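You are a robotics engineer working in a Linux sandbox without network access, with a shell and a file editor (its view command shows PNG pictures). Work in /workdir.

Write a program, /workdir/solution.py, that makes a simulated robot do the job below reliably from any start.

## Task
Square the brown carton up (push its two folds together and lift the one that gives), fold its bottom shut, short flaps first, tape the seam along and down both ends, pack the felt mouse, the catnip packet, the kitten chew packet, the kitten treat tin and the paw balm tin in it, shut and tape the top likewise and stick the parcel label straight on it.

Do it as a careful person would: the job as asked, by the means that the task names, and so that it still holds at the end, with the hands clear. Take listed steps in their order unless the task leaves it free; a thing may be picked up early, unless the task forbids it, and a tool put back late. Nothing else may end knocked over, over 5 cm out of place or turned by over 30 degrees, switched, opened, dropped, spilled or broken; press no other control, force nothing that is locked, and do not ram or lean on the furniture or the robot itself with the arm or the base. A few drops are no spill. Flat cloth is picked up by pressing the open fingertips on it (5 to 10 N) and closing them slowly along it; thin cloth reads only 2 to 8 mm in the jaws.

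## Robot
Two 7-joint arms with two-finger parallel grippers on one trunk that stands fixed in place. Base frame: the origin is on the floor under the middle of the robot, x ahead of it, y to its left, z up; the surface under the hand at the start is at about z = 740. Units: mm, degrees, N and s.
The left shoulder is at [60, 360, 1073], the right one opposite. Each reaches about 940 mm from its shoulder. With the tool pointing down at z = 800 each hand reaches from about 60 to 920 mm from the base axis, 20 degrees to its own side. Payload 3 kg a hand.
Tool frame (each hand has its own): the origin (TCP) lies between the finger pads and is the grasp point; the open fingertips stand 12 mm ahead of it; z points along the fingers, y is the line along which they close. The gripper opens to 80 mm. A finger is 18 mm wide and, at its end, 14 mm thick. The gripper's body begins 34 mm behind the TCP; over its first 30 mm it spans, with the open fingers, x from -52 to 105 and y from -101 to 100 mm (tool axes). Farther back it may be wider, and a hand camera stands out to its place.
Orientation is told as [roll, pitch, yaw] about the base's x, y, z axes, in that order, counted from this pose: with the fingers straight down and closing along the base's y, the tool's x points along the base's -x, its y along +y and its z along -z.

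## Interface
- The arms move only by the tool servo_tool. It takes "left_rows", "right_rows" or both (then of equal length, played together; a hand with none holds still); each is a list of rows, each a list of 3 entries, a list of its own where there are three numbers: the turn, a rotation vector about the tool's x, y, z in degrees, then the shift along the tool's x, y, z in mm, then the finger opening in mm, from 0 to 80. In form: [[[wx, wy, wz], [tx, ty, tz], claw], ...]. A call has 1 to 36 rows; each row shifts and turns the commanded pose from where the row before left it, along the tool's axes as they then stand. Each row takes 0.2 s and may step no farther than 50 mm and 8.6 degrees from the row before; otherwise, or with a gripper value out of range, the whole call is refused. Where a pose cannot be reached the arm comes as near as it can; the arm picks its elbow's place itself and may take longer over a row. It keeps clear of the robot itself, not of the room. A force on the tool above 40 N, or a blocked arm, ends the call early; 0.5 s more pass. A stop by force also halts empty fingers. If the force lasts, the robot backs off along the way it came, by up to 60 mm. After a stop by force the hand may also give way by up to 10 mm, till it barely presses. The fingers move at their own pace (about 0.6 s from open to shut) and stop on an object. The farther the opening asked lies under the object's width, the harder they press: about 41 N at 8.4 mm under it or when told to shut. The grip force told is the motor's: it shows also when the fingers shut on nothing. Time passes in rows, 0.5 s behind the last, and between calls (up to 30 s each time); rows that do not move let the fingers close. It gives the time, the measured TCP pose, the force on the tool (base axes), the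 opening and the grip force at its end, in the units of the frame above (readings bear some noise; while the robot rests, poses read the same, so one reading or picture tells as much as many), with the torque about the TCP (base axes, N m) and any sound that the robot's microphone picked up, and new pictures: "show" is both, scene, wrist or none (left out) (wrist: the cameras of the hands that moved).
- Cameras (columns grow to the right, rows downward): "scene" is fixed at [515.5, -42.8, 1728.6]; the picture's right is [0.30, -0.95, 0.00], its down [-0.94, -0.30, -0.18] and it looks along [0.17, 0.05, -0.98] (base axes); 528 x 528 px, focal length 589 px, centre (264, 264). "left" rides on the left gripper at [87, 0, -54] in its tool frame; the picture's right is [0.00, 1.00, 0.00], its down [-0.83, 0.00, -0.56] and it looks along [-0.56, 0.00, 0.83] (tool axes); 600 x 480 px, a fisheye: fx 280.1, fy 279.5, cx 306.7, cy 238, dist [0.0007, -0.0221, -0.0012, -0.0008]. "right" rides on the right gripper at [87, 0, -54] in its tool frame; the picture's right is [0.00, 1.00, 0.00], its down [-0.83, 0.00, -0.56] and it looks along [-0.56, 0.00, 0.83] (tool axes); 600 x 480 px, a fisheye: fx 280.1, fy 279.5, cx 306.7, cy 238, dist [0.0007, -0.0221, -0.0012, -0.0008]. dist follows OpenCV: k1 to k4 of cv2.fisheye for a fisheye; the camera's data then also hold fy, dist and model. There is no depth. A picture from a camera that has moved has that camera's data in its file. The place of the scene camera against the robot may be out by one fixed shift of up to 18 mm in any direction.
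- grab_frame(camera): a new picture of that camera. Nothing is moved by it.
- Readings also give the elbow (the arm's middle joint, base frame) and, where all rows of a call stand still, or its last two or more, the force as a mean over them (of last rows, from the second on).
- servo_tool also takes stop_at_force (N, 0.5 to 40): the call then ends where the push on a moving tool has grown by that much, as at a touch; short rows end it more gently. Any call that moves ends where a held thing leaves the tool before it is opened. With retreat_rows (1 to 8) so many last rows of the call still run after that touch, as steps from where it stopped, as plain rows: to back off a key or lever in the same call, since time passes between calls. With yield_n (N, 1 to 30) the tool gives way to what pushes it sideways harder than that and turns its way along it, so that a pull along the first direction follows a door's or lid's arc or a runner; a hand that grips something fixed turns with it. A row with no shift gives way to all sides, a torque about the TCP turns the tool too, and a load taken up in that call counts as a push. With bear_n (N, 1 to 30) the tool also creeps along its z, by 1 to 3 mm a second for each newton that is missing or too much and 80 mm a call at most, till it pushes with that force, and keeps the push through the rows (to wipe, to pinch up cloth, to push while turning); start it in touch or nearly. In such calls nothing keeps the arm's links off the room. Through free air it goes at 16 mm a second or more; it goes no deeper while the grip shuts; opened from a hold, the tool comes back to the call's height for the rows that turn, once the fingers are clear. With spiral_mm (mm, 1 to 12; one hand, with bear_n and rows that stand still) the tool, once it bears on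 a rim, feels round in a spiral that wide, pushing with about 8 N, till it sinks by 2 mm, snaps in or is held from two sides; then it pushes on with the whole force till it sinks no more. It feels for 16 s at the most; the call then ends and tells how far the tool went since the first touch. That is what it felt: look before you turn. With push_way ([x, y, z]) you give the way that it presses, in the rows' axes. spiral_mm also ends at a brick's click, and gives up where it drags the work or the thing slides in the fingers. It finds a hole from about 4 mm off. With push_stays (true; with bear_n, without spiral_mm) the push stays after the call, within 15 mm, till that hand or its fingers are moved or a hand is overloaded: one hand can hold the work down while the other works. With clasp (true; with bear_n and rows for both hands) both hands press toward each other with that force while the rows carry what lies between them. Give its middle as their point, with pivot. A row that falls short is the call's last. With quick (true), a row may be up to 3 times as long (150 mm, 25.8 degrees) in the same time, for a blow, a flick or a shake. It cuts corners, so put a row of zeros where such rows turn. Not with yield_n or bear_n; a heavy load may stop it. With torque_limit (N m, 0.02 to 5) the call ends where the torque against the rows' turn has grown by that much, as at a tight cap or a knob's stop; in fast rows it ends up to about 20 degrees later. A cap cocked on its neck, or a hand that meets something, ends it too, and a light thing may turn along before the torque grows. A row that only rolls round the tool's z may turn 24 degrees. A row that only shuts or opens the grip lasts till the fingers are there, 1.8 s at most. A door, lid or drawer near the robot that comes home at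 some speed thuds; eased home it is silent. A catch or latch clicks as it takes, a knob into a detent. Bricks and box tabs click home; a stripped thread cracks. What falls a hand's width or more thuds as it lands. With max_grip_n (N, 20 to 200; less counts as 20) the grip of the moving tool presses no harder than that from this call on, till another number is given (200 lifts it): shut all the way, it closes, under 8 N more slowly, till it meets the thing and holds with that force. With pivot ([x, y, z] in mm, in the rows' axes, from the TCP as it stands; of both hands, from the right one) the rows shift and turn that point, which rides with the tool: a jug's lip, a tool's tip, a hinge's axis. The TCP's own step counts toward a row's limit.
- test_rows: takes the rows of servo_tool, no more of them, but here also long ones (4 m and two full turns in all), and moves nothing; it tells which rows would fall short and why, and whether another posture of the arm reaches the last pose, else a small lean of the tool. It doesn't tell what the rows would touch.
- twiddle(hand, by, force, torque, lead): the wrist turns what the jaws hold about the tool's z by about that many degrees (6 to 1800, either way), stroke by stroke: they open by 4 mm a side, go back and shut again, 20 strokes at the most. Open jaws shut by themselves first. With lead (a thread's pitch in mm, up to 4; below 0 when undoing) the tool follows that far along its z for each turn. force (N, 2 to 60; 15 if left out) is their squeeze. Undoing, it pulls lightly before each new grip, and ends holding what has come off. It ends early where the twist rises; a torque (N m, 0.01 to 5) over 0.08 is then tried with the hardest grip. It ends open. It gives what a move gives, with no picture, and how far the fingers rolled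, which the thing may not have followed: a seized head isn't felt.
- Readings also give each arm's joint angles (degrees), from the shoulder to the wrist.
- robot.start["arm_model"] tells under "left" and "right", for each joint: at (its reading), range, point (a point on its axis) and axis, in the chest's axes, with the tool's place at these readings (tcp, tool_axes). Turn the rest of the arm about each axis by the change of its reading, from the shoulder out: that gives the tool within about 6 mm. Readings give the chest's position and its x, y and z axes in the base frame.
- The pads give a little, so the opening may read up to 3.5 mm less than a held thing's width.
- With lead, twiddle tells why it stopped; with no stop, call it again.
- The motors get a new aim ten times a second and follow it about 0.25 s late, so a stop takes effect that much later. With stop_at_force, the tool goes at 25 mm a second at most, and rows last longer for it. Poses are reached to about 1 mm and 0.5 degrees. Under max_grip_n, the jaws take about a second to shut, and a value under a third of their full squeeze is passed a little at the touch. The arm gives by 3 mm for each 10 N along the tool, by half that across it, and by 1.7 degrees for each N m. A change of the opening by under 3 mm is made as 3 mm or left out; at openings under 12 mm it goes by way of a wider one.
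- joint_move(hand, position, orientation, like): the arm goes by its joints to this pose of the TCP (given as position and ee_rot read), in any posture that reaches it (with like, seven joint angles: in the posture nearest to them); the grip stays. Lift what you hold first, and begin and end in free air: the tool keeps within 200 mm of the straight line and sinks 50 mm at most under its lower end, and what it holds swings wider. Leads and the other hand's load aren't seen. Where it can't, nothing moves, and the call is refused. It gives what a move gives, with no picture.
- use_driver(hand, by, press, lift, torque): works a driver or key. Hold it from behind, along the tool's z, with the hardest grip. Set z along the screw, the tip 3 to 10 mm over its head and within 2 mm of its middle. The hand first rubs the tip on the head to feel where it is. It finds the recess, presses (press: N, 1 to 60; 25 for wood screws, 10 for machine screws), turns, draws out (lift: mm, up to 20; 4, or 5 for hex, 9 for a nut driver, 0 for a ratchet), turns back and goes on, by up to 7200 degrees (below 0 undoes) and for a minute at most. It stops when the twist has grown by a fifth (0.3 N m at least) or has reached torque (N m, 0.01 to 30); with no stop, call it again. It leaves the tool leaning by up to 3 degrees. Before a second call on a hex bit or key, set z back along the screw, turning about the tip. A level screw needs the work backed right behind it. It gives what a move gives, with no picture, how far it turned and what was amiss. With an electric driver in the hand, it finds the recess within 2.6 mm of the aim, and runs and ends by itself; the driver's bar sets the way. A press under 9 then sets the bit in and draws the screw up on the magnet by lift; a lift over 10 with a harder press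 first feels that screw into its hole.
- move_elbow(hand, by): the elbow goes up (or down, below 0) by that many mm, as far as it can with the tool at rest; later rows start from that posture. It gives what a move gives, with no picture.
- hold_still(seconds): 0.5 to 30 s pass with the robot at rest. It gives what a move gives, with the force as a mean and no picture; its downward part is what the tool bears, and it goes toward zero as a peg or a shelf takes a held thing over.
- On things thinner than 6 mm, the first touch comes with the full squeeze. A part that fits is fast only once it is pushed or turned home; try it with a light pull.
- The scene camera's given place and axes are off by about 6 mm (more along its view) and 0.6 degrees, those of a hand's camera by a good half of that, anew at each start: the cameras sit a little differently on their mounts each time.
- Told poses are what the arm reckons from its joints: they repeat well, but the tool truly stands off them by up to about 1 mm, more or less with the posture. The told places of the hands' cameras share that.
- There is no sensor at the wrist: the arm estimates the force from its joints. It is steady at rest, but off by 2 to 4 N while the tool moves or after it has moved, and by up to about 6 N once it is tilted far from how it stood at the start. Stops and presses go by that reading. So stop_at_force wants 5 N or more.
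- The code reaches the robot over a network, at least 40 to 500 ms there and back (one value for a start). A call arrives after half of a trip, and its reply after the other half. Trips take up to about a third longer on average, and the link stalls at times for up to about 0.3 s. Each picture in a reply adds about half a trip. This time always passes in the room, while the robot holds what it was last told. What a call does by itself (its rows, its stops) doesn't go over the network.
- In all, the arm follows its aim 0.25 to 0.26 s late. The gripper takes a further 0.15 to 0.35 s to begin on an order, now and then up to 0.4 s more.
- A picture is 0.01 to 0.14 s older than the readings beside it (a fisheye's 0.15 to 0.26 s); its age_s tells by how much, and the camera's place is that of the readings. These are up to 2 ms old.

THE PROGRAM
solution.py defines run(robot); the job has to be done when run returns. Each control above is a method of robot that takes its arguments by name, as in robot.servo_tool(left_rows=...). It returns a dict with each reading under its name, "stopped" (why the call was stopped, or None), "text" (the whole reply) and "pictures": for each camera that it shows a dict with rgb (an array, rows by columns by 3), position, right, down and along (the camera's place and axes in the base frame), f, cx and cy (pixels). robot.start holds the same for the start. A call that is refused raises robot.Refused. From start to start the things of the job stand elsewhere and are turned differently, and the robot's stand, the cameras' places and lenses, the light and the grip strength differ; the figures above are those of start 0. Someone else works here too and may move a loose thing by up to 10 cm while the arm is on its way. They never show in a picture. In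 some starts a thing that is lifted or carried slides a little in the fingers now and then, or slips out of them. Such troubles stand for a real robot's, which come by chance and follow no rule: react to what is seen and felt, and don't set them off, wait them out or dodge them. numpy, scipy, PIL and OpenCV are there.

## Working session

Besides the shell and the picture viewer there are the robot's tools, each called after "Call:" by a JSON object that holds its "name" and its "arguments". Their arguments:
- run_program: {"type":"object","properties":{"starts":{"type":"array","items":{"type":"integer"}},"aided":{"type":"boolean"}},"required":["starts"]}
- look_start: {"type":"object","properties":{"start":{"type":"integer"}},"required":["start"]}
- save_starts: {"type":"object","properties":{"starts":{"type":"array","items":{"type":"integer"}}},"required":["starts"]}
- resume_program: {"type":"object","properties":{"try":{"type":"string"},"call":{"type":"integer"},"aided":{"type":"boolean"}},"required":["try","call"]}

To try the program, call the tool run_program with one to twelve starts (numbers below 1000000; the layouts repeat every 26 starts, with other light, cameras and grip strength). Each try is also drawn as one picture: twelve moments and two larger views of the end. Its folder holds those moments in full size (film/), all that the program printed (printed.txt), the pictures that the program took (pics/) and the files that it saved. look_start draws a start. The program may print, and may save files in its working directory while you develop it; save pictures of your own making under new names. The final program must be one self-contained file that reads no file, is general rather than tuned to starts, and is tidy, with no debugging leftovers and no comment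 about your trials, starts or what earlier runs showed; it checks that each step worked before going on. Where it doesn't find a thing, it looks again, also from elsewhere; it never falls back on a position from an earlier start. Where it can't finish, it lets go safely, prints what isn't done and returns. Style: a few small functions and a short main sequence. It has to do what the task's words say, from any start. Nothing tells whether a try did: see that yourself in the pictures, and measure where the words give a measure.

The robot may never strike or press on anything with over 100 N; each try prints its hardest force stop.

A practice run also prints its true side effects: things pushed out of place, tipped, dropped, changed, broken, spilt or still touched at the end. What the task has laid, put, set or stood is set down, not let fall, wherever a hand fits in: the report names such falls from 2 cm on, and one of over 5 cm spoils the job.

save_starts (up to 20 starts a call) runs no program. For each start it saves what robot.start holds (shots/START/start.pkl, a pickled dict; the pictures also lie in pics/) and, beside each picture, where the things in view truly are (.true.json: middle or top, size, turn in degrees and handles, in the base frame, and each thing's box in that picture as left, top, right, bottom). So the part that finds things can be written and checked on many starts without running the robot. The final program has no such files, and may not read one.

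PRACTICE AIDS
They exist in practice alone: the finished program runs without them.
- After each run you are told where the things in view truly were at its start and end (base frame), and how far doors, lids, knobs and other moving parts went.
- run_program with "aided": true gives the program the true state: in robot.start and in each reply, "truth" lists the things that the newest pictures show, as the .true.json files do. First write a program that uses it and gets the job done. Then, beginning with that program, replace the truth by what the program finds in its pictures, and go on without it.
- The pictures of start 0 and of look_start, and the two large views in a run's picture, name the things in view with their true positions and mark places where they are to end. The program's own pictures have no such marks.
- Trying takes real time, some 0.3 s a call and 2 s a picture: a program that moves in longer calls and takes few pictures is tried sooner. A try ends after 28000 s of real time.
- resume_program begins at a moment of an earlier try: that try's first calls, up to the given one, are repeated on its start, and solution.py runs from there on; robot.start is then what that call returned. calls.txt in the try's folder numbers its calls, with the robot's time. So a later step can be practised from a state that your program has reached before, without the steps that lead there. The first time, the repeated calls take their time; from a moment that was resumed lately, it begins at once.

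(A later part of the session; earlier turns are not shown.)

```bash
cd /workdir && cat src/b_eyes.py src/d_tape.py src/f_label.py
```

```text
# Seeing. A model is a function of a few numbers that gives a thing's edges and the blocks that may hide them.
# A block is a frame with half sizes.
def grid(*sides):
    return np.stack(np.meshgrid(*sides, indexing='ij'), -1).reshape(-1, len(sides))


TABLE_TOP = grid(range(440, 1040, 2), range(-640, 560, 2), (TABLE,)).reshape(300, -1, 3)
CORNERS = grid((-1, 1), (-1, 1), (-1, 1))
BLOCK_EDGES = np.array([(a, b) for a in CORNERS for b in CORNERS if (b - a).sum() == np.abs(b - a).sum() == 2])


def solid(*blocks):
    return np.vstack([apply(middle, BLOCK_EDGES * half) for middle, half in blocks]), blocks


def ring(middle, radius, step=20):
    points = apply(middle, [(radius * cos(a), radius * sin(a), 0) for a in range(0, 361, step)])
    return np.stack([points[:-1], points[1:]], 1)


def gap(points, blocks):
    """How near the points come to any of the blocks; below 0 they are inside one."""
    outside = [np.abs(apply(inverse(middle), points)) - half for middle, half in blocks]
    return min((np.linalg.norm(np.maximum(out, 0), axis=1) + np.minimum(out.max(1), 0)).min() for out in outside)


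def hand_outline(pose, opening):
    out = opening / 2 + 14
    return apply(pose, np.vstack([grid((-9, 9), (-out, -out + 14, out - 14, out), (12, -10)), grid((-9, 9), (-out - 10, out + 10), (-20,)),
                                  grid((-31, 0, 31), np.linspace(-102, 102, 13), (-34, -60, -90)), grid((-60, 74, 108), (-15, 15), (-41, -75)),
                                  grid((-50, 0, 50), (-50, 0, 50), (-113, -160, -210))]))


class View:
    """A picture of a hand's fisheye camera, which sits `offset` from its told place (tool axes)."""

    def __init__(self, picture, tool, offset=np.zeros(3)):
        self.lens, self.tool = picture, tool
        u, _, v = np.linalg.svd([picture['right'], picture['down'], picture['along']])
        self.axes, self.place = u @ v, picture['position'] + tool[:3, :3] @ offset
        self.tone = cv2.GaussianBlur(np.log(np.ascontiguousarray(picture['rgb'], np.float32) + 10), (0, 0), 0.7)

    def project(self, points):
        x, y, z = np.moveaxis((points - self.place) @ self.axes.T, -1, 0)
        radius = np.hypot(x, y) + 1e-9
        angle = np.minimum(np.arctan2(radius, z), 1.6)
        scale = angle * np.polyval([*self.lens['dist'][::-1], 1], angle ** 2) / radius
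        return np.stack([self.lens['cx'] + self.lens['f'] * x * scale, self.lens['cy'] + self.lens['fy'] * y * scale], -1)

    def sees(self, points, blocks=()):
        pixels = self.project(points)
        seen = (np.linalg.norm(pixels - (self.lens['cx'], self.lens['cy']), axis=-1) < 285) & (4 < pixels[..., 1]) & (pixels[..., 1] < 405)
        for middle, half in blocks:
            eye = apply(inverse(middle), self.place)
            way = apply(inverse(middle), points) - eye + 1e-9
            near, far = np.sort([(side * (np.array(half) - 0.1) - eye) / way for side in (-1, 1)], axis=0)
            seen &= ~((near.max(-1) < far.min(-1)) & (near.max(-1) < 1))
        return seen

    def pale(self, points):
        """Whether the points look much paler than the picture as a whole."""
        return np.median(sample(self.tone, self.project(points))[:, 2]) > np.median(self.tone[100:400, 150:450, 2]) + 0.4

    def tints(self, points):
        return sample(self.tone, self.project(points)) @ ((1, 0), (-1, -1), (0, 1))

    def shows(self, colour, points, ground=TABLE_TOP[::6, ::6]):
        """A colour is the least and the most of red and of blue over green, counted from what most of the ground looks like."""
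        tints = self.tints(points) - np.median(self.tints(ground)[self.sees(ground)], axis=0)
        return ((colour[0] < tints) & (tints < colour[1])).all(-1) & self.sees(points)

    def patches(self, colour, z):
        """The patches of a colour at a height over the table, largest first: x, y, direction, length and width."""
        mask = np.uint8(self.shows(colour, TABLE_TOP + (z - TABLE) * Z))
        for step, size in ((cv2.MORPH_CLOSE, 9), (cv2.MORPH_OPEN, 7)):
            mask = cv2.morphologyEx(mask, step, cv2.getStructuringElement(cv2.MORPH_ELLIPSE, (size, size)))
        found = []
        for outline in sorted(cv2.findContours(mask, cv2.RETR_EXTERNAL, cv2.CHAIN_APPROX_NONE)[0], key=cv2.contourArea, reverse=True):
            (column, row), (across, down), angle = cv2.minAreaRect(outline)
            found.append((440 + 2 * row, 2 * column - 640, 90 * (across > down) - angle, 2 * max(across, down), 2 * min(across, down)))
        return found


def sample(image, pixels):
    rows = pixels.astype(np.float32).reshape(len(pixels), -1, 2)
    return cv2.remap(image, rows, None, cv2.INTER_LINEAR, borderMode=cv2.BORDER_REPLICATE).reshape(*pixels.shape[:-1], 3)


def edge_profiles(views, model, numbers, spread, reach=60):
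    """For each visible piece of the model's edges: how strong an edge the picture has at each distance beside it,
    and by how many pixels the piece moves for a change of each number by its spread."""
    edges, blocks = model(*numbers)
    counts = np.round(np.linalg.norm(edges[:, 1] - edges[:, 0], axis=1) / 15 + 0.15).astype(int)
    which = np.repeat(range(len(edges)), counts)
    parts = (np.concatenate([np.arange(n) for n in counts])[:, None] + np.linspace(0.1, 0.9, 5)) / counts[which, None]

    def pieces(edges):
        return edges[which, :1] + parts[..., None] * (edges[which, 1:] - edges[which, :1])

    points, moved = pieces(edges), np.array([pieces(model(*numbers + step)[0])[:, 2] for step in np.diag(spread) / 20])
    profiles, slopes = [np.zeros((0, 2 * reach + 1))], [np.zeros((0, len(numbers)))]
    for view in views:
        pixels = view.project(points)
        run = pixels[:, -1] - pixels[:, 0]
        length = np.linalg.norm(run, axis=1)
        seen = view.sees(points[:, 2], blocks) & (length > 4)
        if seen.any():
            normal = run[seen, ::-1] * (1, -1) / length[seen, None]
            strips = sample(view.tone, pixels[seen, :, None] + np.arange(-reach - 1, reach + 2)[:, None] * normal[:, None, None]).mean(1)
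            contrast = np.linalg.norm(strips[:, 2:] - strips[:, :-2], axis=2)
            profiles.append(contrast / (contrast + 0.12))
            slopes.append(20 * np.einsum('kpi,pi->pk', view.project(moved[:, seen]) - pixels[seen, 2], normal))
    return np.vstack(profiles), np.vstack(slopes)


def fit(views, model, guess, spread, scales=(1, 0.5, 0.25, 0.1)):
    """The numbers near `guess` at which the model's edges lie best on those in the pictures, and how well they do."""
    numbers, spread, chance = np.array(guess, float), np.array(spread, float), np.random.default_rng(0)
    fewest = max(4, len(model(*numbers)[0]) / 3)
    for scale in scales:
        profiles, slopes = edge_profiles(views, model, numbers, spread)
        if len(profiles) < fewest:
            return numbers, 0.0
        rows, reach = np.arange(len(profiles)) * profiles.shape[1], profiles.shape[1] // 2
        profiles -= gaussian_filter1d(profiles, 6)
        middle, width = np.zeros(len(numbers)), np.full(len(numbers), float(scale))
        for _ in range(8):
            soft = gaussian_filter1d(profiles, np.clip(np.median(np.linalg.norm(slopes * width, axis=1)) / 4, 0.5, 2.5))
            steps = middle + width * chance.normal(size=(1000, len(numbers)))
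            places = np.clip(np.rint(steps @ slopes.T).astype(int), -reach, reach) + reach + rows
            scores = soft.take(places).mean(1) - 0.002 * (((numbers - guess) / spread + steps) ** 2).sum(1)
            best = steps[np.argsort(-scores)[:30]]
            middle, width = best.mean(0), 0.2 * width + 0.9 * best.std(0)
        numbers = numbers + middle * spread
    return numbers, scores.max()


def best_fit(views, model, guesses, spread):
    rough = max((fit(views, model, guess, spread, (1, 0.4)) for guess in guesses), key=lambda found: found[1])
    return fit(views, model, rough[0], np.array(spread) / 3)


def around(guess, offsets):
    return guess + np.pad(offsets, ((0, 0), (0, len(guess) - 3)))


def locate(views, model, guesses, spread, sure, loose=True):
    """Fit a model whose first numbers are x, y and yaw; unless a loose thing surely is near a guess, search all round."""
    def search(offsets, spread):
        return best_fit(views, model, np.vstack([around(guess, offsets) for guess in guesses]), spread)

    found = search(np.vstack([CORNERS[[0, 3, 5, 6]], [0, 0, 0]]) * spread[:3], spread)
    if loose and found[1] < sure:
        steps = range(-90, 91, 45)
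        wide = search(grid(steps, steps, (-16, 0, 16)), (20, 20, 7, *spread[3:]))
        print('   wide search', found, wide)  # DEV
        found = wide if wide[1] > 1.2 * found[1] else found
    QUALITY[0] = found[1]  # DEV
    return found[0] if found[1] > 0.7 * sure else None


def look(arms, h):
    return View(arms.call('grab_frame', camera=h)['pictures'][h], arms.pose(h), arms.camera_offset[h])


def find(arms, name, finder, free, busy=()):
    """What `finder` makes of the hands' views; if it finds nothing, the free hands look again from elsewhere."""
    home = {h: arms.aim[h] for h in free}
    for offset in ((0, 0, 0), (-30, 0, 40), (30, 0, 70)):
        if any(offset):
            arms.go(**{h: frame(offset) @ home[h] for h in free})
        found = finder([look(arms, h) for h in free + busy])
        report(arms, name, found)  # DEV
        if found is not None:
            if any(offset):
                arms.go(**home)
            return found
    raise Trouble('the %s cannot be found' % name)


def home_in(thing, hover, see, place=lambda thing: thing):
    """Hover at a thing until a look from there finds it unmoved."""
    for _ in range(4):
        hover(thing)
        before, thing = thing, see(thing)
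        if np.linalg.norm((place(thing) - place(before))[:3, 3]) < 12:
            return thing
    raise Trouble('a thing does not stay where it is')


def calibrate(arms, h):
    """Tell where a camera really sits from where it sees the dark pads of its open jaws."""
    corners = [(9, 40.5, 8.6), (9, 49, 8.6), (9, 49, 1.5), (9, 49, -5.6), (0.5, 49, -5.6), (-7, 49, -5.6)]
    edges = np.array([np.array(pair) * (1, side, 1) for pair in zip(corners, corners[1:]) for side in (1, -1)])
    picture = arms.call('grab_frame', camera=h)['pictures'][h]
    return best_fit([View(picture, arms.pose(h))], lambda *offset: (apply(arms.pose(h), edges - offset), ()), 4 * CORNERS, (4, 4, 4))


# The tape gun. Its frame lies in its roller: x toward the nose, y toward the roll.
GUN_GRIP = hand((-186, 33.5, -9), X * sin(12) - Z * cos(12), -X)
GUN_WEIGHT, GIVE = 3.0, 0.3
BLUE = ((-2, 0.6), (-0.36, 2))
GUN_ASIDE = PLACE @ shift(-20, -200, 1010) @ turn(Y, 90) @ turn(X, 90) @ GUN_GRIP
OVER_GUN = hand((700, -430, 1000))


def gun_model(x, y, yaw):
    gun = level(x, y, 779, yaw)
    edges, blocks = solid((gun @ shift(-229.5, 34.5), (64, 10, 13)))
    return np.vstack([edges, ring(gun @ shift(-102.5, 59, 24), 55), ring(gun @ shift(-102.5, 59, 25), 37.5), ring(gun @ shift(2.5, 1, 26), 12)]), blocks


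def gun_board(gun):
    return gun @ shift(-136.5, 51, -44), (170, 80, 15)


def see_gun(arms):
    def finder(views):
        hubs = [patch for patch in views[0].patches(BLUE, 803) if 55 < patch[4] <= patch[3] < 95]
        guesses = [spot(level(*hub[:2], 0, yaw) @ shift(105, -58)) for hub in hubs[:2] for yaw in range(-60, 61, 10)]
        found, quality = best_fit(views, gun_model, guesses, (5, 7, 4)) if guesses else (None, 0)
        QUALITY[0] = quality  # DEV
        return level(*found[:2], 779, found[2]) if quality > 0.2 else None

    return find(arms, 'tape gun', finder, ('right',))


def has_gun(arms):
    return arms.holds('right') and arms.width('right') > 10


def take_gun(arms):
    arms.jump('right', OVER_GUN, POSTURE['right gun'])
    arms.jaws('right', 55)
    gun = home_in(see_gun(arms), lambda gun: arms.go(right=shift(z=110) @ gun @ GUN_GRIP), lambda _: see_gun(arms))
    arms.go(right=shift(z=50) @ gun @ GUN_GRIP)
    arms.move(15, right=gun @ GUN_GRIP)
    if not 18 < arms.jaws('right', 0, grip=200) < 26:
        raise Trouble('the tape gun is not in the fingers')
    arms.nudge(10, right=60 * Z)
    arms.nudge(right=230 * Z)


def put_gun_back(arms, gun):
    grip = gun @ GUN_GRIP
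    show(arms, 'gun away', ('right',), q=True)  # DEV
    try:
        arms.move(right=shift(z=280) @ grip)
    except Trouble:
        with suppress(Trouble):
            arms.nudge(20, right=(1220 - arms.aim['right'][2, 3]) * Z)
        arms.jump('right', shift(z=380) @ grip, POSTURE['down'])
    show(arms, 'gun over', ('right',), q=True)  # DEV
    arms.move(20, right=shift(z=25) @ grip)
    arms.move(3, feel=7, right=shift(z=-2) @ grip)
    arms.jaws('right', 55)
    arms.nudge(right=150 * Z)


def tape_seam(arms, box):
    """Start on the far wall, roll along the seam and down the near wall, and tear the tape off. Gives the carton's new frame."""
    end = HALF_L + CARD / 2

    def roller(x, z, pitch, y=0):
        return box @ shift(x, y, CARD / 2 + z) @ turn(Y, 90 - pitch) @ turn(X, 90) @ GUN_GRIP

    def to(*keys, step=5):
        """Lead the roller through the keys, and tell by how much it is held back from the last."""
        arms.heard = ''
        arms.move(step, right=[roller(*key) for key in keys])
        back = (inverse(box) @ (arms.pose('right') - arms.aim['right']) @ inverse(GUN_GRIP))[:3, 3]
        print('  roller', np.array(keys[-1]), back, 'F', arms.force('right'), arms.last['right_moment'], 'w', arms.width('right'), arms.heard[6:], np.round(arms.last['right_joint angles']).astype(int))  # DEV
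        return back

    def roll_on_top(stops, z):
        for x in stops:
            to((x, z, 0), step=8)
            push = (arms.force('right')[2] + GUN_WEIGHT + (arms.pose('right') - arms.aim['right'])[2, 3] / GIVE) / 2
            z += np.clip((11 - push) * -GIVE, -3.5, 2)
        return z

    def roll_on_wall(side, pitch, z, last):
        """Press till the arm gives or the gun begins to prise the jaws open, and keep that up while rolling."""
        x, width = end + 18, arms.width('right')
        free = to((side * x, z, pitch))[0]
        while side * (last - z) > 0:
            back = side * (to((side * x, z, pitch), step=4)[0] - free)
            firm = back > 2.8 or arms.width('right') > width + 0.5
            x, z = x - np.clip(3.8 - back, 0, 1 if firm else 2.5), z + side * (7 if firm else 0.5)
            if x < end - 8:
                raise Trouble("the roller does not meet the carton's end")
        to((side * x, last, pitch), step=4)
        return x

    arms.go(right=[roller(150, 90, 0), roller(138, -5, -25), roller(133, -38, -46)])
    x = roll_on_wall(1, -46, -38, -9)
    to((x + 4, 0, -46), (x + 3, 11, -46), (end, 17, -40), (end - 6, 17, -5))
    z = roll_on_top([end - 10] * 3 + [70], 11)
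    to((64, z + 7, 0))
    way = (628 - box[0, 3]) / box[0, 0] * box[:3, 0]
    arms.nudge(4, left=way + 3 * unit(way), right=way)  # The gun can only get at the near end farther off.
    box = frame(way) @ box
    print('   expected', spot(box)); peek(arms, 'shifted', ('left',))  # DEV
    z = roll_on_top([56, 32], z)
    arms.nudge(10, left=30 * Z)
    arms.go(left=[box @ hand((-60, 110, 70)), box @ hand((30, 230, 110), -Z, Y)])
    top = roll_on_top([-10, -60, -end + 6], z)
    to((-end + 2, top + 6, 10), (-end - 8, top + 5, 30), (-end - 18, 10, 52), (-end - 22, -2, 52), (-end - 22, -14, 52))
    hold = box @ hand((35, 0, CARD / 2), -Z, Y, TIP)
    arms.go(left=[shift(z=45) @ hold, shift(z=8) @ hold])
    arms.touch('left', 20, 4.5)
    show(arms, 'hold')  # DEV
    roll_on_wall(-1, 52, -15, -42)
    to((-end - 35, -42, 52), (-end - 48, -10, 40, -25), (-end - 48, 35, 15, -105), step=25)
    arms.nudge(20, left=50 * Z)
    arms.go(left=box @ hand((30, 230, 110), -Z, Y))
    arms.go(right=roller(-60, 90, 0, -180))
    return box


def bare_places(arms, box):
    """Look at both ends of the carton; gives its frame and the parts of the seam that have no tape."""
    def taped(view, points, aside):
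        tone = [sample(view.tone, view.project(apply(box, points + y * Y))) for y in (-aside, aside, -55, 55)]
        yellow = [part[:, 1] - part[:, 2] for part in tone]
        print('    tape', np.minimum(*yellow[:2]) - np.minimum(*yellow[2:]) * 1)  # DEV
        return (np.minimum(*yellow[:2]) - np.minimum(*yellow[2:]) > 0.2).all()

    arms.travel('left', box @ hand((-110, 0, 70), -Z, -X), 80)
    arms.travel('right', box @ hand((110, 0, 70), -Z, X), 80)
    box, bare = see_parcel(arms, box, HANDS), []
    for h, end, name in (('left', -1, 'near'), ('right', 1, 'far')):
        view = look(arms, h)
        if not taped(view, grid(end * np.arange(0, 101, 20), (0,), (CARD / 2,)), 9):
            bare.append('the %s half of the seam' % name)
        if not taped(view, grid((end * (HALF_L + CARD / 2),), (0,), (-12, -22, -32)), 5):
            bare.append('the %s end' % name)
    return box, bare


def shut_and_tape(arms, work):
    carton, work.carton = work.carton, work.carton._replace(flaps=(OPEN, *PART_SHUT, SHUT))
    box = slide_to_place(arms, shut_flaps(arms, carton))
    work.carton = work.carton._replace(frame=box, skew=None)
    take_gun(arms)
    box = tape_seam(arms, box)
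    put_gun_back(arms, work.gun)
    box, bare = bare_places(arms, box)
    work.carton = work.carton._replace(frame=box)
    if bare:
        raise Trouble('there is no tape on ' + ' and '.join(bare))


# The label. Its frame lies in its middle, x toward the end that is not overhanging.
LABEL_HALF, LABEL_ROW = 57.0, -43.0
SLOPE = X * cos(50) - Z * sin(50)
OVER_FEEDER = hand((600, 290, 1000))
LABEL_FACE = grid(range(-15, 51, 5), range(-30, 31, 10), (0,))


def feeder_model(x, y, yaw):
    label = level(x, y, 825, yaw)
    return solid((label, (LABEL_HALF, 38, 0.01)), (label @ shift(32, 0, -39), (53, 60, 36)))


def see_label(arms):
    def finder(views):
        found = locate(views, feeder_model, [(600, 290, 0)], (20, 20, 5), 0.35)
        label = None if found is None else level(*found[:2], 825, found[2])
        return label if label is not None and views[0].pale(apply(label, LABEL_FACE)) else None

    return find(arms, 'label', finder, ('left',))


def take_label(arms, label):
    """Pinch the end that overhangs the feeder and peel the label off."""
    pinch = label @ hand((9 - LABEL_HALF, 0, 10), SLOPE, Y)
    arms.jump('left', shift(-30, 0, 120) @ pinch, POSTURE['left label'])
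    if arms.last['left_elbow'][2] < 1310:  # A low elbow would stand out beside the table.
        arms.call('move_elbow', hand='left', by=1340 - arms.last['left_elbow'][2])
    show(arms, 'elbow %s' % arms.last['left_elbow'], ('left',), q=True)  # DEV
    arms.go(left=(along(label, -40, 0, 20) @ pinch, 40))
    arms.go(step=8, left=along(label, -40) @ pinch)
    if arms.move(5, feel=8, left=pinch):
        raise Trouble('the hand met something on its way to the label')
    shut = [(shift(z=3) @ pinch, 0)] * 3
    for way in ([(pinch, 12)] * 3 + shut, shut, shut, *[along(label, x, 0, z) @ pinch for x, z in ((8, 22), (15, 40), (45, 95))]):
        with suppress(Trouble):  # The jaws shut only as the label bends into them, which the robot may take for a loss.
            arms.move(6, grip=200, left=way)
    show(arms, 'peeled %s' % arms.last['left_elbow'], ('left',), q=True)  # DEV
    arms.go(left=shift(z=150) @ pinch)
    if look(arms, 'left').pale(apply(label, LABEL_FACE)):
        raise Trouble('the label has not come off its feeder')


def stick_label(arms, box):
    """Lay the hanging label on the front flap from its far end, hold it there while the fingers come off the glue, and press it on."""
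    def held(angle, chord=99, rise=0):
        return box @ hand((LABEL_HALF + 5 - chord * cos(angle), LABEL_ROW + 1, CARD / 2 + rise + chord * sin(angle)), SLOPE, Y, TIP)

    def presser(x, z, lean=0):
        return box @ hand((x, LABEL_ROW, CARD / 2 + z), -Z * cos(lean) - X * sin(lean), X, (9, 0, 12))

    arms.go(left=[held(61, 102, 70), held(61, 102, 15)])
    arms.move(3, left=held(61, 102, -2))
    arms.move(5, left=[held(angle) for angle in (55, 48, 40, 32, 25, 18, 12)])
    arms.travel('right', box @ hand((130, -130, 130), -Z, X), 44)
    arms.go(right=[presser(90, 60, 25), presser(50, 8, 25)])
    arms.touch('right', 20, 2)
    depth = (arms.aim['right'] - presser(50, 0, 25))[2, 3]
    show(arms, 'held %.1f' % depth, q=True)  # DEV
    arms.jaws('left', 14)
    arms.move(3, left=along(box, -30) @ arms.aim['left'])
    arms.go(left=[along(box, -30, y, z) @ arms.aim['left'] for y, z in ((0, 60), (330, 150))])
    arms.nudge(right=15 * Z)
    arms.move(6, right=[presser(x, z) for x in np.linspace(58, -40, 7) for z in (8, 8, 3, depth, depth, depth, 8, 8)])
    show(arms, 'dabbed', q=True)  # DEV
    arms.go(right=box @ hand((60, -43, 130), -Z, X))


def check_label(arms, box):
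    def model(x, y, yaw):
        return solid((level(x, y, box[2, 3] + CARD, yaw), (LABEL_HALF, 38, 0.01)))

    label = find(arms, 'label on the carton', lambda views: locate(views, model, [spot(box @ shift(y=LABEL_ROW))], (10, 10, 4), 0.35), ('right',))
    x, y, yaw = spot(inverse(see_parcel(arms, box, ('right',))) @ level(*label[:2], 0, label[2]))
    print('   label at', x, y, yaw)  # DEV
    if abs(yaw) > 6 or np.hypot(x / 2, y - LABEL_ROW) > 10:
        raise Trouble('the label sits askew on the carton')


def label_box(arms, work):
    arms.travel('right', hand((680, -400, 1000), -Z, -Y), 80)
    arms.travel('left', OVER_FEEDER, 80)
    take_label(arms, see_label(arms))
    arms.travel('right', work.carton.frame @ hand((110, -20, 110), -Z, X))
    box = unless_moved(work.carton.frame, see_parcel(arms, work.carton.frame, ('right',)))
    arms.travel('right', hand((680, -400, 1000), -Z, -Y))
    stick_label(arms, box)
    peek(arms, 'labelled', ('right',))  # DEV
    check_label(arms, box)
```

Call:
{"name": "run_program", "arguments": {"starts": [68,69,70,71,72,73], "aided": true}}

```text
start 68: the program ran to its end; ended at 1053 s after 534 calls; force stops 0; side effects: none; picture: runs/100_start68/film.png
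truly, at the start (base frame, mm): brown carton middle [721.0, -45.0, 742.0], turned -85.0 degrees; felt mouse middle [711.0, 123.0, 762.0], turned 0.0 degrees; brown carton inside top [681.0, -49.0, 828.0], turned -85.0 degrees; catnip packet middle [886.0, 263.0, 766.0], turned -88.0 degrees; kitten chew packet middle [802.0, 265.0, 767.0], turned -93.0 degrees; kitten treat tin middle [886.0, 143.0, 771.0], turned -90.0 degrees; paw balm tin middle [806.0, 165.0, 764.0], turned -90.0 degrees; parcel label middle [633.0, 247.0, 825.0], turned -90.0 degrees; label feeder middle [659.0, 247.0, 787.0], turned -90.0 degrees; brown carton back bottom flap middle [648.0, -222.0, 752.0], turned to 0.0 degrees (shut 90.0, open 0.0); brown carton front bottom flap middle [632.0, -53.0, 742.0], turned to 0.0 degrees (shut 90.0, open 0.0); brown carton left bottom flap middle [634.0, -28.0, 749.0], turned to 0.0 degrees (shut 90.0, open 0.0); brown carton back wall middle [736.0, -214.0, 752.0], turned to 178.0 degrees (shut 90.0, open 0.0); brown carton left wall middle [718.0, -20.0, 749.0], turned to 2.0 degrees (shut 90.0, open 0.0); goods board middle [750.0, 205.0, 745.0], turned -90.0 degrees; brown carton back top flap middle [825.0, -206.0, 752.0], turned to 0.0 degrees (shut 90.0, open 0.0)
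truly, at the end (base frame, mm): brown carton middle [604.0, -214.0, 787.0], turned 160.0 degrees; parcel label middle [613.0, -169.0, 835.0], turned -110.0 degrees; brown carton front top flap middle [618.0, -174.0, 833.0], turned to 90.2 degrees (shut 90.0, open 0.0); label feeder middle [659.0, 247.0, 787.0], turned -90.0 degrees; blue tape gun middle [722.0, -436.0, 779.0], turned -6.0 degrees; brown carton left top flap middle [694.0, -156.0, 829.0], turned to 89.9 degrees (shut 90.0, open 0.0); tape gun board middle [728.0, -435.0, 745.0], turned -98.0 degrees; brown carton right top flap middle [565.0, -107.0, 829.0], turned to 89.9 degrees (shut 90.0, open 0.0); brown carton back top flap middle [641.0, -89.0, 833.0], turned to 90.2 degrees (shut 90.0, open 0.0); brown carton left wall middle [735.0, -169.0, 787.0], turned to 87.7 degrees (shut 90.0, open 0.0); goods board middle [750.0, 205.0, 745.0], turned -90.0 degrees; brown carton right wall middle [524.0, -94.0, 787.0], turned to 87.7 degrees (shut 90.0, open 0.0); ironing board middle [400.0, 650.0, 439.0], turned 0.0 degrees
truly, parts that move: brown carton back bottom flap turns from 90 (shut) to 0 (open) degrees: 0 at the start, -35.4 to 90.3 on the way, 90 at the end; brown carton front bottom flap turns from 90 (shut) to 0 (open) degrees: 0 at the start, -1.5 to 90.3 on the way, 90 at the end; brown carton left bottom flap turns from 90 (shut) to 0 (open) degrees: 0 at the start, 0 to 91.4 on the way, 89.7 at the end; brown carton back wall turns from 90 (shut) to 0 (open) degrees: 178 at the start, 55.5 to 178 on the way, 92.3 at the end; brown carton left wall turns from 90 (shut) to 0 (open) degrees: 2 at the start, 2 to 124.5 on the way, 87.7 at the end; brown carton back top flap turns from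 90 (shut) to 0 (open) degrees: 0 at the start, -35 to 90.3 on the way, 90.2 at the end; brown carton right bottom flap turns from 90 (shut) to 0 (open) degrees: -0 at the start, -0 to 91.6 on the way, 89.7 at the end; brown carton right wall turns from 90 (shut) to 0 (open) degrees: 2 at the start, 2 to 124.5 on the way, 87.7 at the end
peek labelled [ 630.1 -131.2  -20.    -2.6] (array([ -3.1, -41.4,   0.7]), np.float64(0.0), 0) l F[ 0.9 -2.2  1.4] w14.4 r F[-1.7  0.   0.6] w43.9
The parcel is done.

start 69: the program ran to its end; ended at 1078 s after 567 calls; force stops 0; side effects: none; picture: runs/100_start69/film.png
truly, at the start (base frame, mm): brown carton middle [705.0, -65.0, 742.0], turned -100.0 degrees; felt mouse middle [711.0, 123.0, 762.0], turned 0.0 degrees; brown carton inside top [666.0, -58.0, 828.0], turned -100.0 degrees; catnip packet middle [886.0, 263.0, 766.0], turned -88.0 degrees; kitten chew packet middle [802.0, 265.0, 767.0], turned -93.0 degrees; kitten treat tin middle [886.0, 143.0, 771.0], turned -90.0 degrees; paw balm tin middle [806.0, 165.0, 764.0], turned -90.0 degrees; parcel label middle [633.0, 247.0, 825.0], turned -90.0 degrees; brown carton back bottom flap middle [587.0, -216.0, 752.0], turned to 0.0 degrees (shut 90.0, open 0.0); brown carton front bottom flap middle [617.0, -49.0, 742.0], turned to 0.0 degrees (shut 90.0, open 0.0); brown carton left bottom flap middle [626.0, -25.0, 749.0], turned to 0.0 degrees (shut 90.0, open 0.0); brown carton right bottom flap middle [586.0, -242.0, 745.0], turned to -0.0 degrees (shut 90.0, open 0.0); brown carton back wall middle [674.0, -232.0, 752.0], turned to 178.0 degrees (shut 90.0, open 0.0); label feeder middle [659.0, 247.0, 787.0], turned -90.0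 degrees; brown carton left wall middle [709.0, -40.0, 749.0], turned to 2.0 degrees (shut 90.0, open 0.0); brown carton right wall middle [670.0, -257.0, 745.0], turned to 2.0 degrees (shut 90.0, open 0.0)
truly, at the end (base frame, mm): brown carton middle [599.0, -218.0, 787.0], turned 160.0 degrees; parcel label middle [609.0, -174.0, 835.0], turned -110.0 degrees; brown carton front top flap middle [614.0, -177.0, 833.0], turned to 90.1 degrees (shut 90.0, open 0.0); label feeder middle [659.0, 247.0, 787.0], turned -90.0 degrees; brown carton left top flap middle [690.0, -160.0, 829.0], turned to 89.9 degrees (shut 90.0, open 0.0); blue tape gun middle [708.0, -482.0, 779.0], turned 8.0 degrees; brown carton right top flap middle [562.0, -110.0, 829.0], turned to 89.9 degrees (shut 90.0, open 0.0); tape gun board middle [714.0, -480.0, 745.0], turned -84.0 degrees; brown carton back top flap middle [638.0, -93.0, 833.0], turned to 90.1 degrees (shut 90.0, open 0.0); brown carton left wall middle [731.0, -173.0, 787.0], turned to 87.7 degrees (shut 90.0, open 0.0); goods board middle [750.0, 205.0, 745.0], turned -90.0 degrees; brown carton right wall middle [521.0, -97.0, 787.0], turned to 87.7 degrees (shut 90.0, open 0.0); ironing board middle [400.0, 650.0, 439.0], turned 0.0 degrees
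truly, parts that move: brown carton back bottom flap turns from 90 (shut) to 0 (open) degrees: 0 at the start, -35 to 90.3 on the way, 90 at the end; brown carton front bottom flap turns from 90 (shut) to 0 (open) degrees: 0 at the start, -1.5 to 90.3 on the way, 90 at the end; brown carton left bottom flap turns from 90 (shut) to 0 (open) degrees: 0 at the start, 0 to 91.6 on the way, 89.7 at the end; brown carton right bottom flap turns from 90 (shut) to 0 (open) degrees: -0 at the start, -0 to 91.2 on the way, 89.7 at the end; brown carton back wall turns from 90 (shut) to 0 (open) degrees: 178 at the start, 55.6 to 178 on the way, 92.3 at the end; brown carton left wall turns from 90 (shut) to 0 (open) degrees: 2 at the start, 2 to 124.4 on the way, 87.7 at the end; brown carton right wall turns from 90 (shut) to 0 (open) degrees: 2 at the start, 2 to 124.4 on the way, 87.7 at the end; brown carton right top flap turns from 90 (shut) to 0 (open) degrees: -0 at the start, -0.1 to 91.2 on the way, 89.9 at the end
FAILED #345 t=657 stopped in row 10 (left hand): the held thing left the tool; the commanded pose is now the | move:148 < go:153 < travel:163 < put_in:1288 < pack:1341
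FAILED #377 t=710 a pose was out of reach | move:148 < pick:1272 < pack:1339
peek labelled [ 625.4 -135.3  -20.    -2.4] (array([ -2.2, -42. ,   0.7]), np.float64(0.0), 0) l F[-0.9  1.4 -0.4] w14.4 r F[ 0.   0.2 -0.3] w44.0
The parcel is done.

start 70: the program ran to its end; ended at 1027 s after 529 calls; force stops 0; side effects: none; picture: runs/100_start70/film.png
truly, at the start (base frame, mm): brown carton middle [647.0, -37.0, 742.0], turned -98.0 degrees; felt mouse middle [661.0, 173.0, 762.0], turned 0.0 degrees; brown carton inside top [608.0, -32.0, 828.0], turned -98.0 degrees; catnip packet middle [836.0, 313.0, 766.0], turned -88.0 degrees; kitten chew packet middle [752.0, 315.0, 767.0], turned -93.0 degrees; kitten treat tin middle [836.0, 193.0, 771.0], turned -90.0 degrees; paw balm tin middle [756.0, 215.0, 764.0], turned -90.0 degrees; parcel label middle [583.0, 297.0, 825.0], turned -90.0 degrees; label feeder middle [609.0, 297.0, 787.0], turned -90.0 degrees; brown carton back bottom flap middle [535.0, -193.0, 752.0], turned to 0.0 degrees (shut 90.0, open 0.0); brown carton left bottom flap middle [566.0, 0.0, 749.0], turned to 0.0 degrees (shut 90.0, open 0.0); brown carton front bottom flap middle [559.0, -25.0, 742.0], turned to 0.0 degrees (shut 90.0, open 0.0); brown carton back wall middle [623.0, -205.0, 752.0], turned to 178.0 degrees (shut 90.0, open 0.0); brown carton left wall middle [650.0, -12.0, 749.0], turned to 2.0 degrees (shut 90.0, open 0.0); brown carton right bottom flap middle [535.0, -218.0, 745.0], turned to -0.0 degrees (shut 90.0, open 0.0); brown carton right wall middle [619.0, -230.0, 745.0], turned to 2.0 degrees (shut 90.0, open 0.0)
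truly, at the end (base frame, mm): brown carton middle [563.0, -201.0, 787.0], turned 160.0 degrees; kitten treat tin middle [525.0, -52.0, 768.0], turned 28.0 degrees; paw balm tin middle [928.0, 23.0, 761.0], turned -175.0 degrees; parcel label middle [583.0, 297.0, 825.0], turned -90.0 degrees; brown carton front top flap middle [562.0, -202.0, 876.0], turned to -1.5 degrees (shut 90.0, open 0.0); label feeder middle [609.0, 297.0, 787.0], turned -90.0 degrees; brown carton left top flap middle [696.0, -157.0, 872.0], turned to -1.5 degrees (shut 90.0, open 0.0); blue tape gun middle [766.0, -451.0, 779.0], turned 1.0 degrees; goods board middle [700.0, 255.0, 745.0], turned -90.0 degrees; brown carton right top flap middle [485.0, -79.0, 872.0], turned to -0.3 degrees (shut 90.0, open 0.0); brown carton left wall middle [695.0, -157.0, 787.0], turned to 87.8 degrees (shut 90.0, open 0.0); tape gun board middle [771.0, -449.0, 745.0], turned -92.0 degrees; tea towel middle [450.0, 702.0, 882.0], its own corners [[283.0, 815.0, 880.0], [285.0, 811.0, 882.0], [292.0, 812.0, 883.0], [296.0, 812.0, 886.0]], 27% lying open; brown carton left bottom flap middle [654.0, -143.0, 745.0], turned to 89.8 degrees (shut 90.0, open 0.0); brown carton back top flap middle [624.0, -15.0, 870.0], turned to -30.2 degrees (shut 90.0, open 0.0); brown carton right wall middle [485.0, -79.0, 787.0], turned to 87.8 degrees (shut 90.0, open 0.0)
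truly, parts that move: brown carton back bottom flap turns from 90 (shut) to 0 (open) degrees: 0 at the start, -34.7 to 90.3 on the way, 90.1 at the end; brown carton left bottom flap turns from 90 (shut) to 0 (open) degrees: 0 at the start, 0 to 91.3 on the way, 89.8 at the end; brown carton front bottom flap turns from 90 (shut) to 0 (open) degrees: 0 at the start, -1.5 to 90.3 on the way, 90.1 at the end; brown carton back wall turns from 90 (shut) to 0 (open) degrees: 178 at the start, 55.2 to 178 on the way, 92.2 at the end; brown carton left wall turns from 90 (shut) to 0 (open) degrees: 2 at the start, 2 to 124.8 on the way, 87.8 at the end; brown carton right bottom flap turns from 90 (shut) to 0 (open) degrees: -0 at the start, -0 to 91.2 on the way, 89.8 at the end; brown carton right wall turns from 90 (shut) to 0 (open) degrees: 2 at the start, 2 to 124.8 on the way, 87.8 at the end; brown carton right top flap turns from 90 (shut) to 0 (open) degrees: -0 at the start, -0.3 to -0 on the way, -0.3 at the end
FAILED #342 t=680 stopped in row 8 (left hand): the held thing left the tool; the commanded pose is now the  | move:148 < pick:1273 < pack:1339
FAILED #371 t=729 a pose was out of reach | move:148 < pick:1264 < pack:1339
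FAILED #403 t=797 a pose was out of reach | move:148 < pick:1264 < pack:1339
FAILED #433 t=852 a pose was out of reach | move:148 < pick:1264 < pack:1339
FAILED #463 t=908 a pose was out of reach | move:148 < pick:1264 < pack:1339
FAILED #493 t=962 a pose was out of reach | move:148 < pick:1264 < pack:1339
FAILED #521 t=1013 a pose was out of reach | move:148 < pick:1264 < pack:1339
Not done: pack the paw balm tin, shut and tape its top, stick the label on.

start 71: the program ran to its end; ended at 1140 s after 602 calls; force stops 0; side effects: none; picture: runs/100_start71/film.png
truly, at the start (base frame, mm): brown carton middle [632.0, -19.0, 742.0], turned -83.0 degrees; felt mouse middle [661.0, 173.0, 762.0], turned 0.0 degrees; brown carton inside top [593.0, -23.0, 828.0], turned -83.0 degrees; catnip packet middle [836.0, 313.0, 766.0], turned -88.0 degrees; kitten chew packet middle [752.0, 315.0, 767.0], turned -93.0 degrees; kitten treat tin middle [836.0, 193.0, 771.0], turned -90.0 degrees; paw balm tin middle [756.0, 215.0, 764.0], turned -90.0 degrees; parcel label middle [583.0, 297.0, 825.0], turned -90.0 degrees; brown carton back bottom flap middle [564.0, -198.0, 752.0], turned to 0.0 degrees (shut 90.0, open 0.0); brown carton back wall middle [653.0, -187.0, 752.0], turned to 178.0 degrees (shut 90.0, open 0.0); label feeder middle [609.0, 297.0, 787.0], turned -90.0 degrees; brown carton front bottom flap middle [544.0, -29.0, 742.0], turned to 0.0 degrees (shut 90.0, open 0.0); brown carton left bottom flap middle [545.0, -4.0, 749.0], turned to 0.0 degrees (shut 90.0, open 0.0); brown carton back top flap middle [741.0, -177.0, 752.0], turned to 0.0 degrees (shut 90.0, open 0.0); brown carton left wall middle [629.0, 6.0,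 749.0], turned to 2.0 degrees (shut 90.0, open 0.0); brown carton front top flap middle [720.0, -8.0, 742.0], turned to 0.0 degrees (shut 90.0, open 0.0)
truly, at the end (base frame, mm): brown carton middle [602.0, -216.0, 787.0], turned 160.0 degrees; parcel label middle [612.0, -173.0, 835.0], turned -109.0 degrees; label feeder middle [609.0, 297.0, 787.0], turned -90.0 degrees; brown carton front top flap middle [617.0, -175.0, 833.0], turned to 90.2 degrees (shut 90.0, open 0.0); brown carton left top flap middle [692.0, -157.0, 829.0], turned to 89.9 degrees (shut 90.0, open 0.0); blue tape gun middle [733.0, -453.0, 779.0], turned -5.0 degrees; brown carton right top flap middle [564.0, -108.0, 829.0], turned to 89.9 degrees (shut 90.0, open 0.0); tape gun board middle [737.0, -453.0, 745.0], turned -98.0 degrees; goods board middle [700.0, 255.0, 745.0], turned -90.0 degrees; brown carton back top flap middle [640.0, -91.0, 833.0], turned to 90.2 degrees (shut 90.0, open 0.0); brown carton left wall middle [734.0, -170.0, 787.0], turned to 87.8 degrees (shut 90.0, open 0.0); brown carton right wall middle [523.0, -95.0, 787.0], turned to 87.8 degrees (shut 90.0, open 0.0)
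truly, parts that move: brown carton back bottom flap turns from 90 (shut) to 0 (open) degrees: 0 at the start, -35.4 to 90.3 on the way, 90 at the end; brown carton back wall turns from 90 (shut) to 0 (open) degrees: 178 at the start, 55.4 to 178 on the way, 92.2 at the end; brown carton front bottom flap turns from 90 (shut) to 0 (open) degrees: 0 at the start, -1.5 to 90.3 on the way, 90 at the end; brown carton left bottom flap turns from 90 (shut) to 0 (open) degrees: 0 at the start, 0 to 91.5 on the way, 89.7 at the end; brown carton back top flap turns from 90 (shut) to 0 (open) degrees: 0 at the start, -34.9 to 90.3 on the way, 90.2 at the end; brown carton left wall turns from 90 (shut) to 0 (open) degrees: 2 at the start, 2 to 124.6 on the way, 87.8 at the end; brown carton front top flap turns from 90 (shut) to 0 (open) degrees: 0 at the start, -1.5 to 90.3 on the way, 90.2 at the end; brown carton right wall turns from 90 (shut) to 0 (open) degrees: 2 at the start, 2 to 124.6 on the way, 87.8 at the end
FAILED #270 t=531 stopped in row 3 (left hand): the held thing left the tool; the commanded pose is now the  | move:148 < pick:1273 < pack:1339
FAILED #327 t=626 the kitten treat tin is not well in the fingers | pick:1271 < pack:1339
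FAILED #356 t=674 stopped in row 4 (left hand): the held thing left the tool; the commanded pose is now the  | move:148 < pick:1272 < pack:1339
FAILED #385 t=719 stopped in row 4 (left hand): the held thing left the tool; the commanded pose is now the  | move:148 < pick:1272 < pack:1339
peek labelled [ 627.9 -133.2  -20.    -2.7] (array([ -1.4, -42.9,   0.7]), np.float64(1.0), 0) l F[ 2.1 -2.5 -0.3] w14.5 r F[ 0.1 -0.3 -2.8] w44.0
The parcel is done.

start 72: the program ran to its end; ended at 1036 s after 499 calls; force stops 0; side effects: none; picture: runs/100_start72/film.png
truly, at the start (base frame, mm): brown carton middle [668.0, -23.0, 742.0], turned -90.0 degrees; felt mouse middle [661.0, 173.0, 762.0], turned 0.0 degrees; brown carton inside top [629.0, -22.0, 828.0], turned -90.0 degrees; catnip packet middle [836.0, 313.0, 766.0], turned -88.0 degrees; kitten chew packet middle [752.0, 315.0, 767.0], turned -93.0 degrees; kitten treat tin middle [836.0, 193.0, 771.0], turned -90.0 degrees; paw balm tin middle [756.0, 215.0, 764.0], turned -90.0 degrees; parcel label middle [583.0, 297.0, 825.0], turned -90.0 degrees; label feeder middle [609.0, 297.0, 787.0], turned -90.0 degrees; brown carton back wall middle [667.0, -193.0, 752.0], turned to 178.0 degrees (shut 90.0, open 0.0); brown carton back bottom flap middle [578.0, -192.0, 752.0], turned to 0.0 degrees (shut 90.0, open 0.0); brown carton back top flap middle [756.0, -193.0, 752.0], turned to 0.0 degrees (shut 90.0, open 0.0); brown carton left wall middle [668.0, 2.0, 749.0], turned to 2.0 degrees (shut 90.0, open 0.0); brown carton front bottom flap middle [579.0, -22.0, 742.0], turned to 0.0 degrees (shut 90.0, open 0.0); brown carton left bottom flap middle [583.0, 3.0, 749.0],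 turned to 0.0 degrees (shut 90.0, open 0.0); brown carton front top flap middle [757.0, -23.0, 742.0], turned to 0.0 degrees (shut 90.0, open 0.0)
truly, at the end (base frame, mm): brown carton middle [598.0, -217.0, 787.0], turned 159.0 degrees; parcel label middle [608.0, -174.0, 835.0], turned -111.0 degrees; label feeder middle [609.0, 297.0, 787.0], turned -90.0 degrees; brown carton front top flap middle [614.0, -177.0, 833.0], turned to 90.2 degrees (shut 90.0, open 0.0); blue tape gun middle [681.0, -393.0, 779.0], turned 9.0 degrees; brown carton left top flap middle [690.0, -161.0, 829.0], turned to 89.9 degrees (shut 90.0, open 0.0); tape gun board middle [687.0, -392.0, 745.0], turned -84.0 degrees; brown carton right top flap middle [563.0, -109.0, 829.0], turned to 89.9 degrees (shut 90.0, open 0.0); goods board middle [700.0, 255.0, 745.0], turned -90.0 degrees; brown carton back top flap middle [639.0, -93.0, 833.0], turned to 90.2 degrees (shut 90.0, open 0.0); brown carton left wall middle [731.0, -175.0, 787.0], turned to 87.7 degrees (shut 90.0, open 0.0); brown carton right wall middle [522.0, -95.0, 787.0], turned to 87.7 degrees (shut 90.0, open 0.0)
truly, parts that move: brown carton back wall turns from 90 (shut) to 0 (open) degrees: 178 at the start, 55 to 178 on the way, 92.3 at the end; brown carton back bottom flap turns from 90 (shut) to 0 (open) degrees: 0 at the start, -35.1 to 90.3 on the way, 90 at the end; brown carton back top flap turns from 90 (shut) to 0 (open) degrees: 0 at the start, -35.1 to 90.3 on the way, 90.2 at the end; brown carton left wall turns from 90 (shut) to 0 (open) degrees: 2 at the start, 2 to 125 on the way, 87.7 at the end; brown carton front bottom flap turns from 90 (shut) to 0 (open) degrees: 0 at the start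, -1.5 to 90.3 on the way, 90 at the end; brown carton left bottom flap turns from 90 (shut) to 0 (open) degrees: 0 at the start, 0 to 91.1 on the way, 89.7 at the end; brown carton front top flap turns from 90 (shut) to 0 (open) degrees: 0 at the start, -1.5 to 90.3 on the way, 90.2 at the end; brown carton right wall turns from 90 (shut) to 0 (open) degrees: 2 at the start, 2 to 125 on the way, 87.7 at the end
peek labelled [ 626.1 -134.9  -21.    -2.2] (array([ -2.8, -43. ,   0.7]), np.float64(0.0), 0) l F[-1.8  0.8 -1. ] w14.4 r F[ 0.7  0.6 -2.2] w44.1
The parcel is done.

start 73: the program ran to its end; ended at 910 s after 479 calls; force stops 0; side effects: none; picture: runs/100_start73/film.png
truly, at the start (base frame, mm): brown carton middle [655.0, -10.0, 742.0], turned -113.0 degrees; felt mouse middle [667.0, 175.0, 762.0], turned 0.0 degrees; brown carton inside top [618.0, 5.0, 828.0], turned -113.0 degrees; catnip packet middle [842.0, 315.0, 766.0], turned -88.0 degrees; kitten chew packet middle [758.0, 317.0, 767.0], turned -93.0 degrees; kitten treat tin middle [842.0, 195.0, 771.0], turned -90.0 degrees; paw balm tin middle [762.0, 217.0, 764.0], turned -90.0 degrees; parcel label middle [589.0, 299.0, 825.0], turned -90.0 degrees; label feeder middle [615.0, 299.0, 787.0], turned -90.0 degrees; brown carton back bottom flap middle [508.0, -133.0, 752.0], turned to 0.0 degrees (shut 90.0, open 0.0); brown carton back wall middle [590.0, -167.0, 752.0], turned to 178.0 degrees (shut 90.0, open 0.0); brown carton right bottom flap middle [502.0, -157.0, 745.0], turned to -0.0 degrees (shut 90.0, open 0.0); brown carton right wall middle [580.0, -190.0, 745.0], turned to 2.0 degrees (shut 90.0, open 0.0); brown carton back top flap middle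 [672.0, -201.0, 752.0], turned to 0.0 degrees (shut 90.0, open 0.0); brown carton right top flap middle [658.0, -222.0, 745.0], turned to -0.0 degrees (shut 90.0, open 0.0); goods board middle [706.0, 257.0, 745.0], turned -90.0 degrees
truly, at the end (base frame, mm): brown carton middle [601.0, -215.0, 787.0], turned 160.0 degrees; parcel label middle [612.0, -169.0, 835.0], turned -110.0 degrees; label feeder middle [615.0, 299.0, 787.0], turned -90.0 degrees; brown carton front top flap middle [616.0, -174.0, 833.0], turned to 90.2 degrees (shut 90.0, open 0.0); blue tape gun middle [670.0, -432.0, 779.0], turned -5.0 degrees; brown carton left top flap middle [691.0, -157.0, 829.0], turned to 89.9 degrees (shut 90.0, open 0.0); tape gun board middle [678.0, -432.0, 745.0], turned -97.0 degrees; brown carton right top flap middle [563.0, -107.0, 829.0], turned to 89.9 degrees (shut 90.0, open 0.0); goods board middle [706.0, 257.0, 745.0], turned -90.0 degrees; brown carton back top flap middle [639.0, -90.0, 833.0], turned to 90.2 degrees (shut 90.0, open 0.0); brown carton left wall middle [733.0, -170.0, 787.0], turned to 87.7 degrees (shut 90.0, open 0.0); tea towel middle [450.0, 702.0, 882.0], its own corners [[283.0, 815.0, 880.0], [285.0, 811.0, 882.0], [292.0, 812.0, 883.0], [296.0, 812.0, 886.0]], 27% lying open; brown carton right wall middle [522.0, -94.0, 787.0], turned to 87.7 degrees (shut 90.0, open 0.0)
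truly, parts that move: brown carton back bottom flap turns from 90 (shut) to 0 (open) degrees: 0 at the start, -35.2 to 90.3 on the way, 90 at the end; brown carton back wall turns from 90 (shut) to 0 (open) degrees: 178 at the start, 55.3 to 178 on the way, 92.3 at the end; brown carton right bottom flap turns from 90 (shut) to 0 (open) degrees: -0 at the start, -0 to 90.8 on the way, 89.7 at the end; brown carton right wall turns from 90 (shut) to 0 (open) degrees: 2 at the start, 2 to 124.7 on the way, 87.7 at the end; brown carton back top flap turns from 90 (shut) to 0 (open) degrees: 0 at the start, -34.8 to 90.3 on the way, 90.2 at the end; brown carton right top flap turns from 90 (shut) to 0 (open) degrees: -0 at the start, -1.4 to 91.7 on the way, 89.9 at the end; brown carton front bottom flap turns from 90 (shut) to 0 (open) degrees: 0 at the start, -1.5 to 90.2 on the way, 90 at the end; brown carton left bottom flap turns from 90 (shut) to 0 (open) degrees: 0 at the start, 0 to 91.2 on the way, 89.7 at the end
peek labelled [ 627.4 -132.3  -20.    -2.4] (array([ -1.9, -39.7,   0.7]), np.float64(0.0), 0) l F[ 1.6  1.3 -1.4] w14.2 r F[ 1.8  1.7 -1.4] w44.1
The parcel is done.
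```

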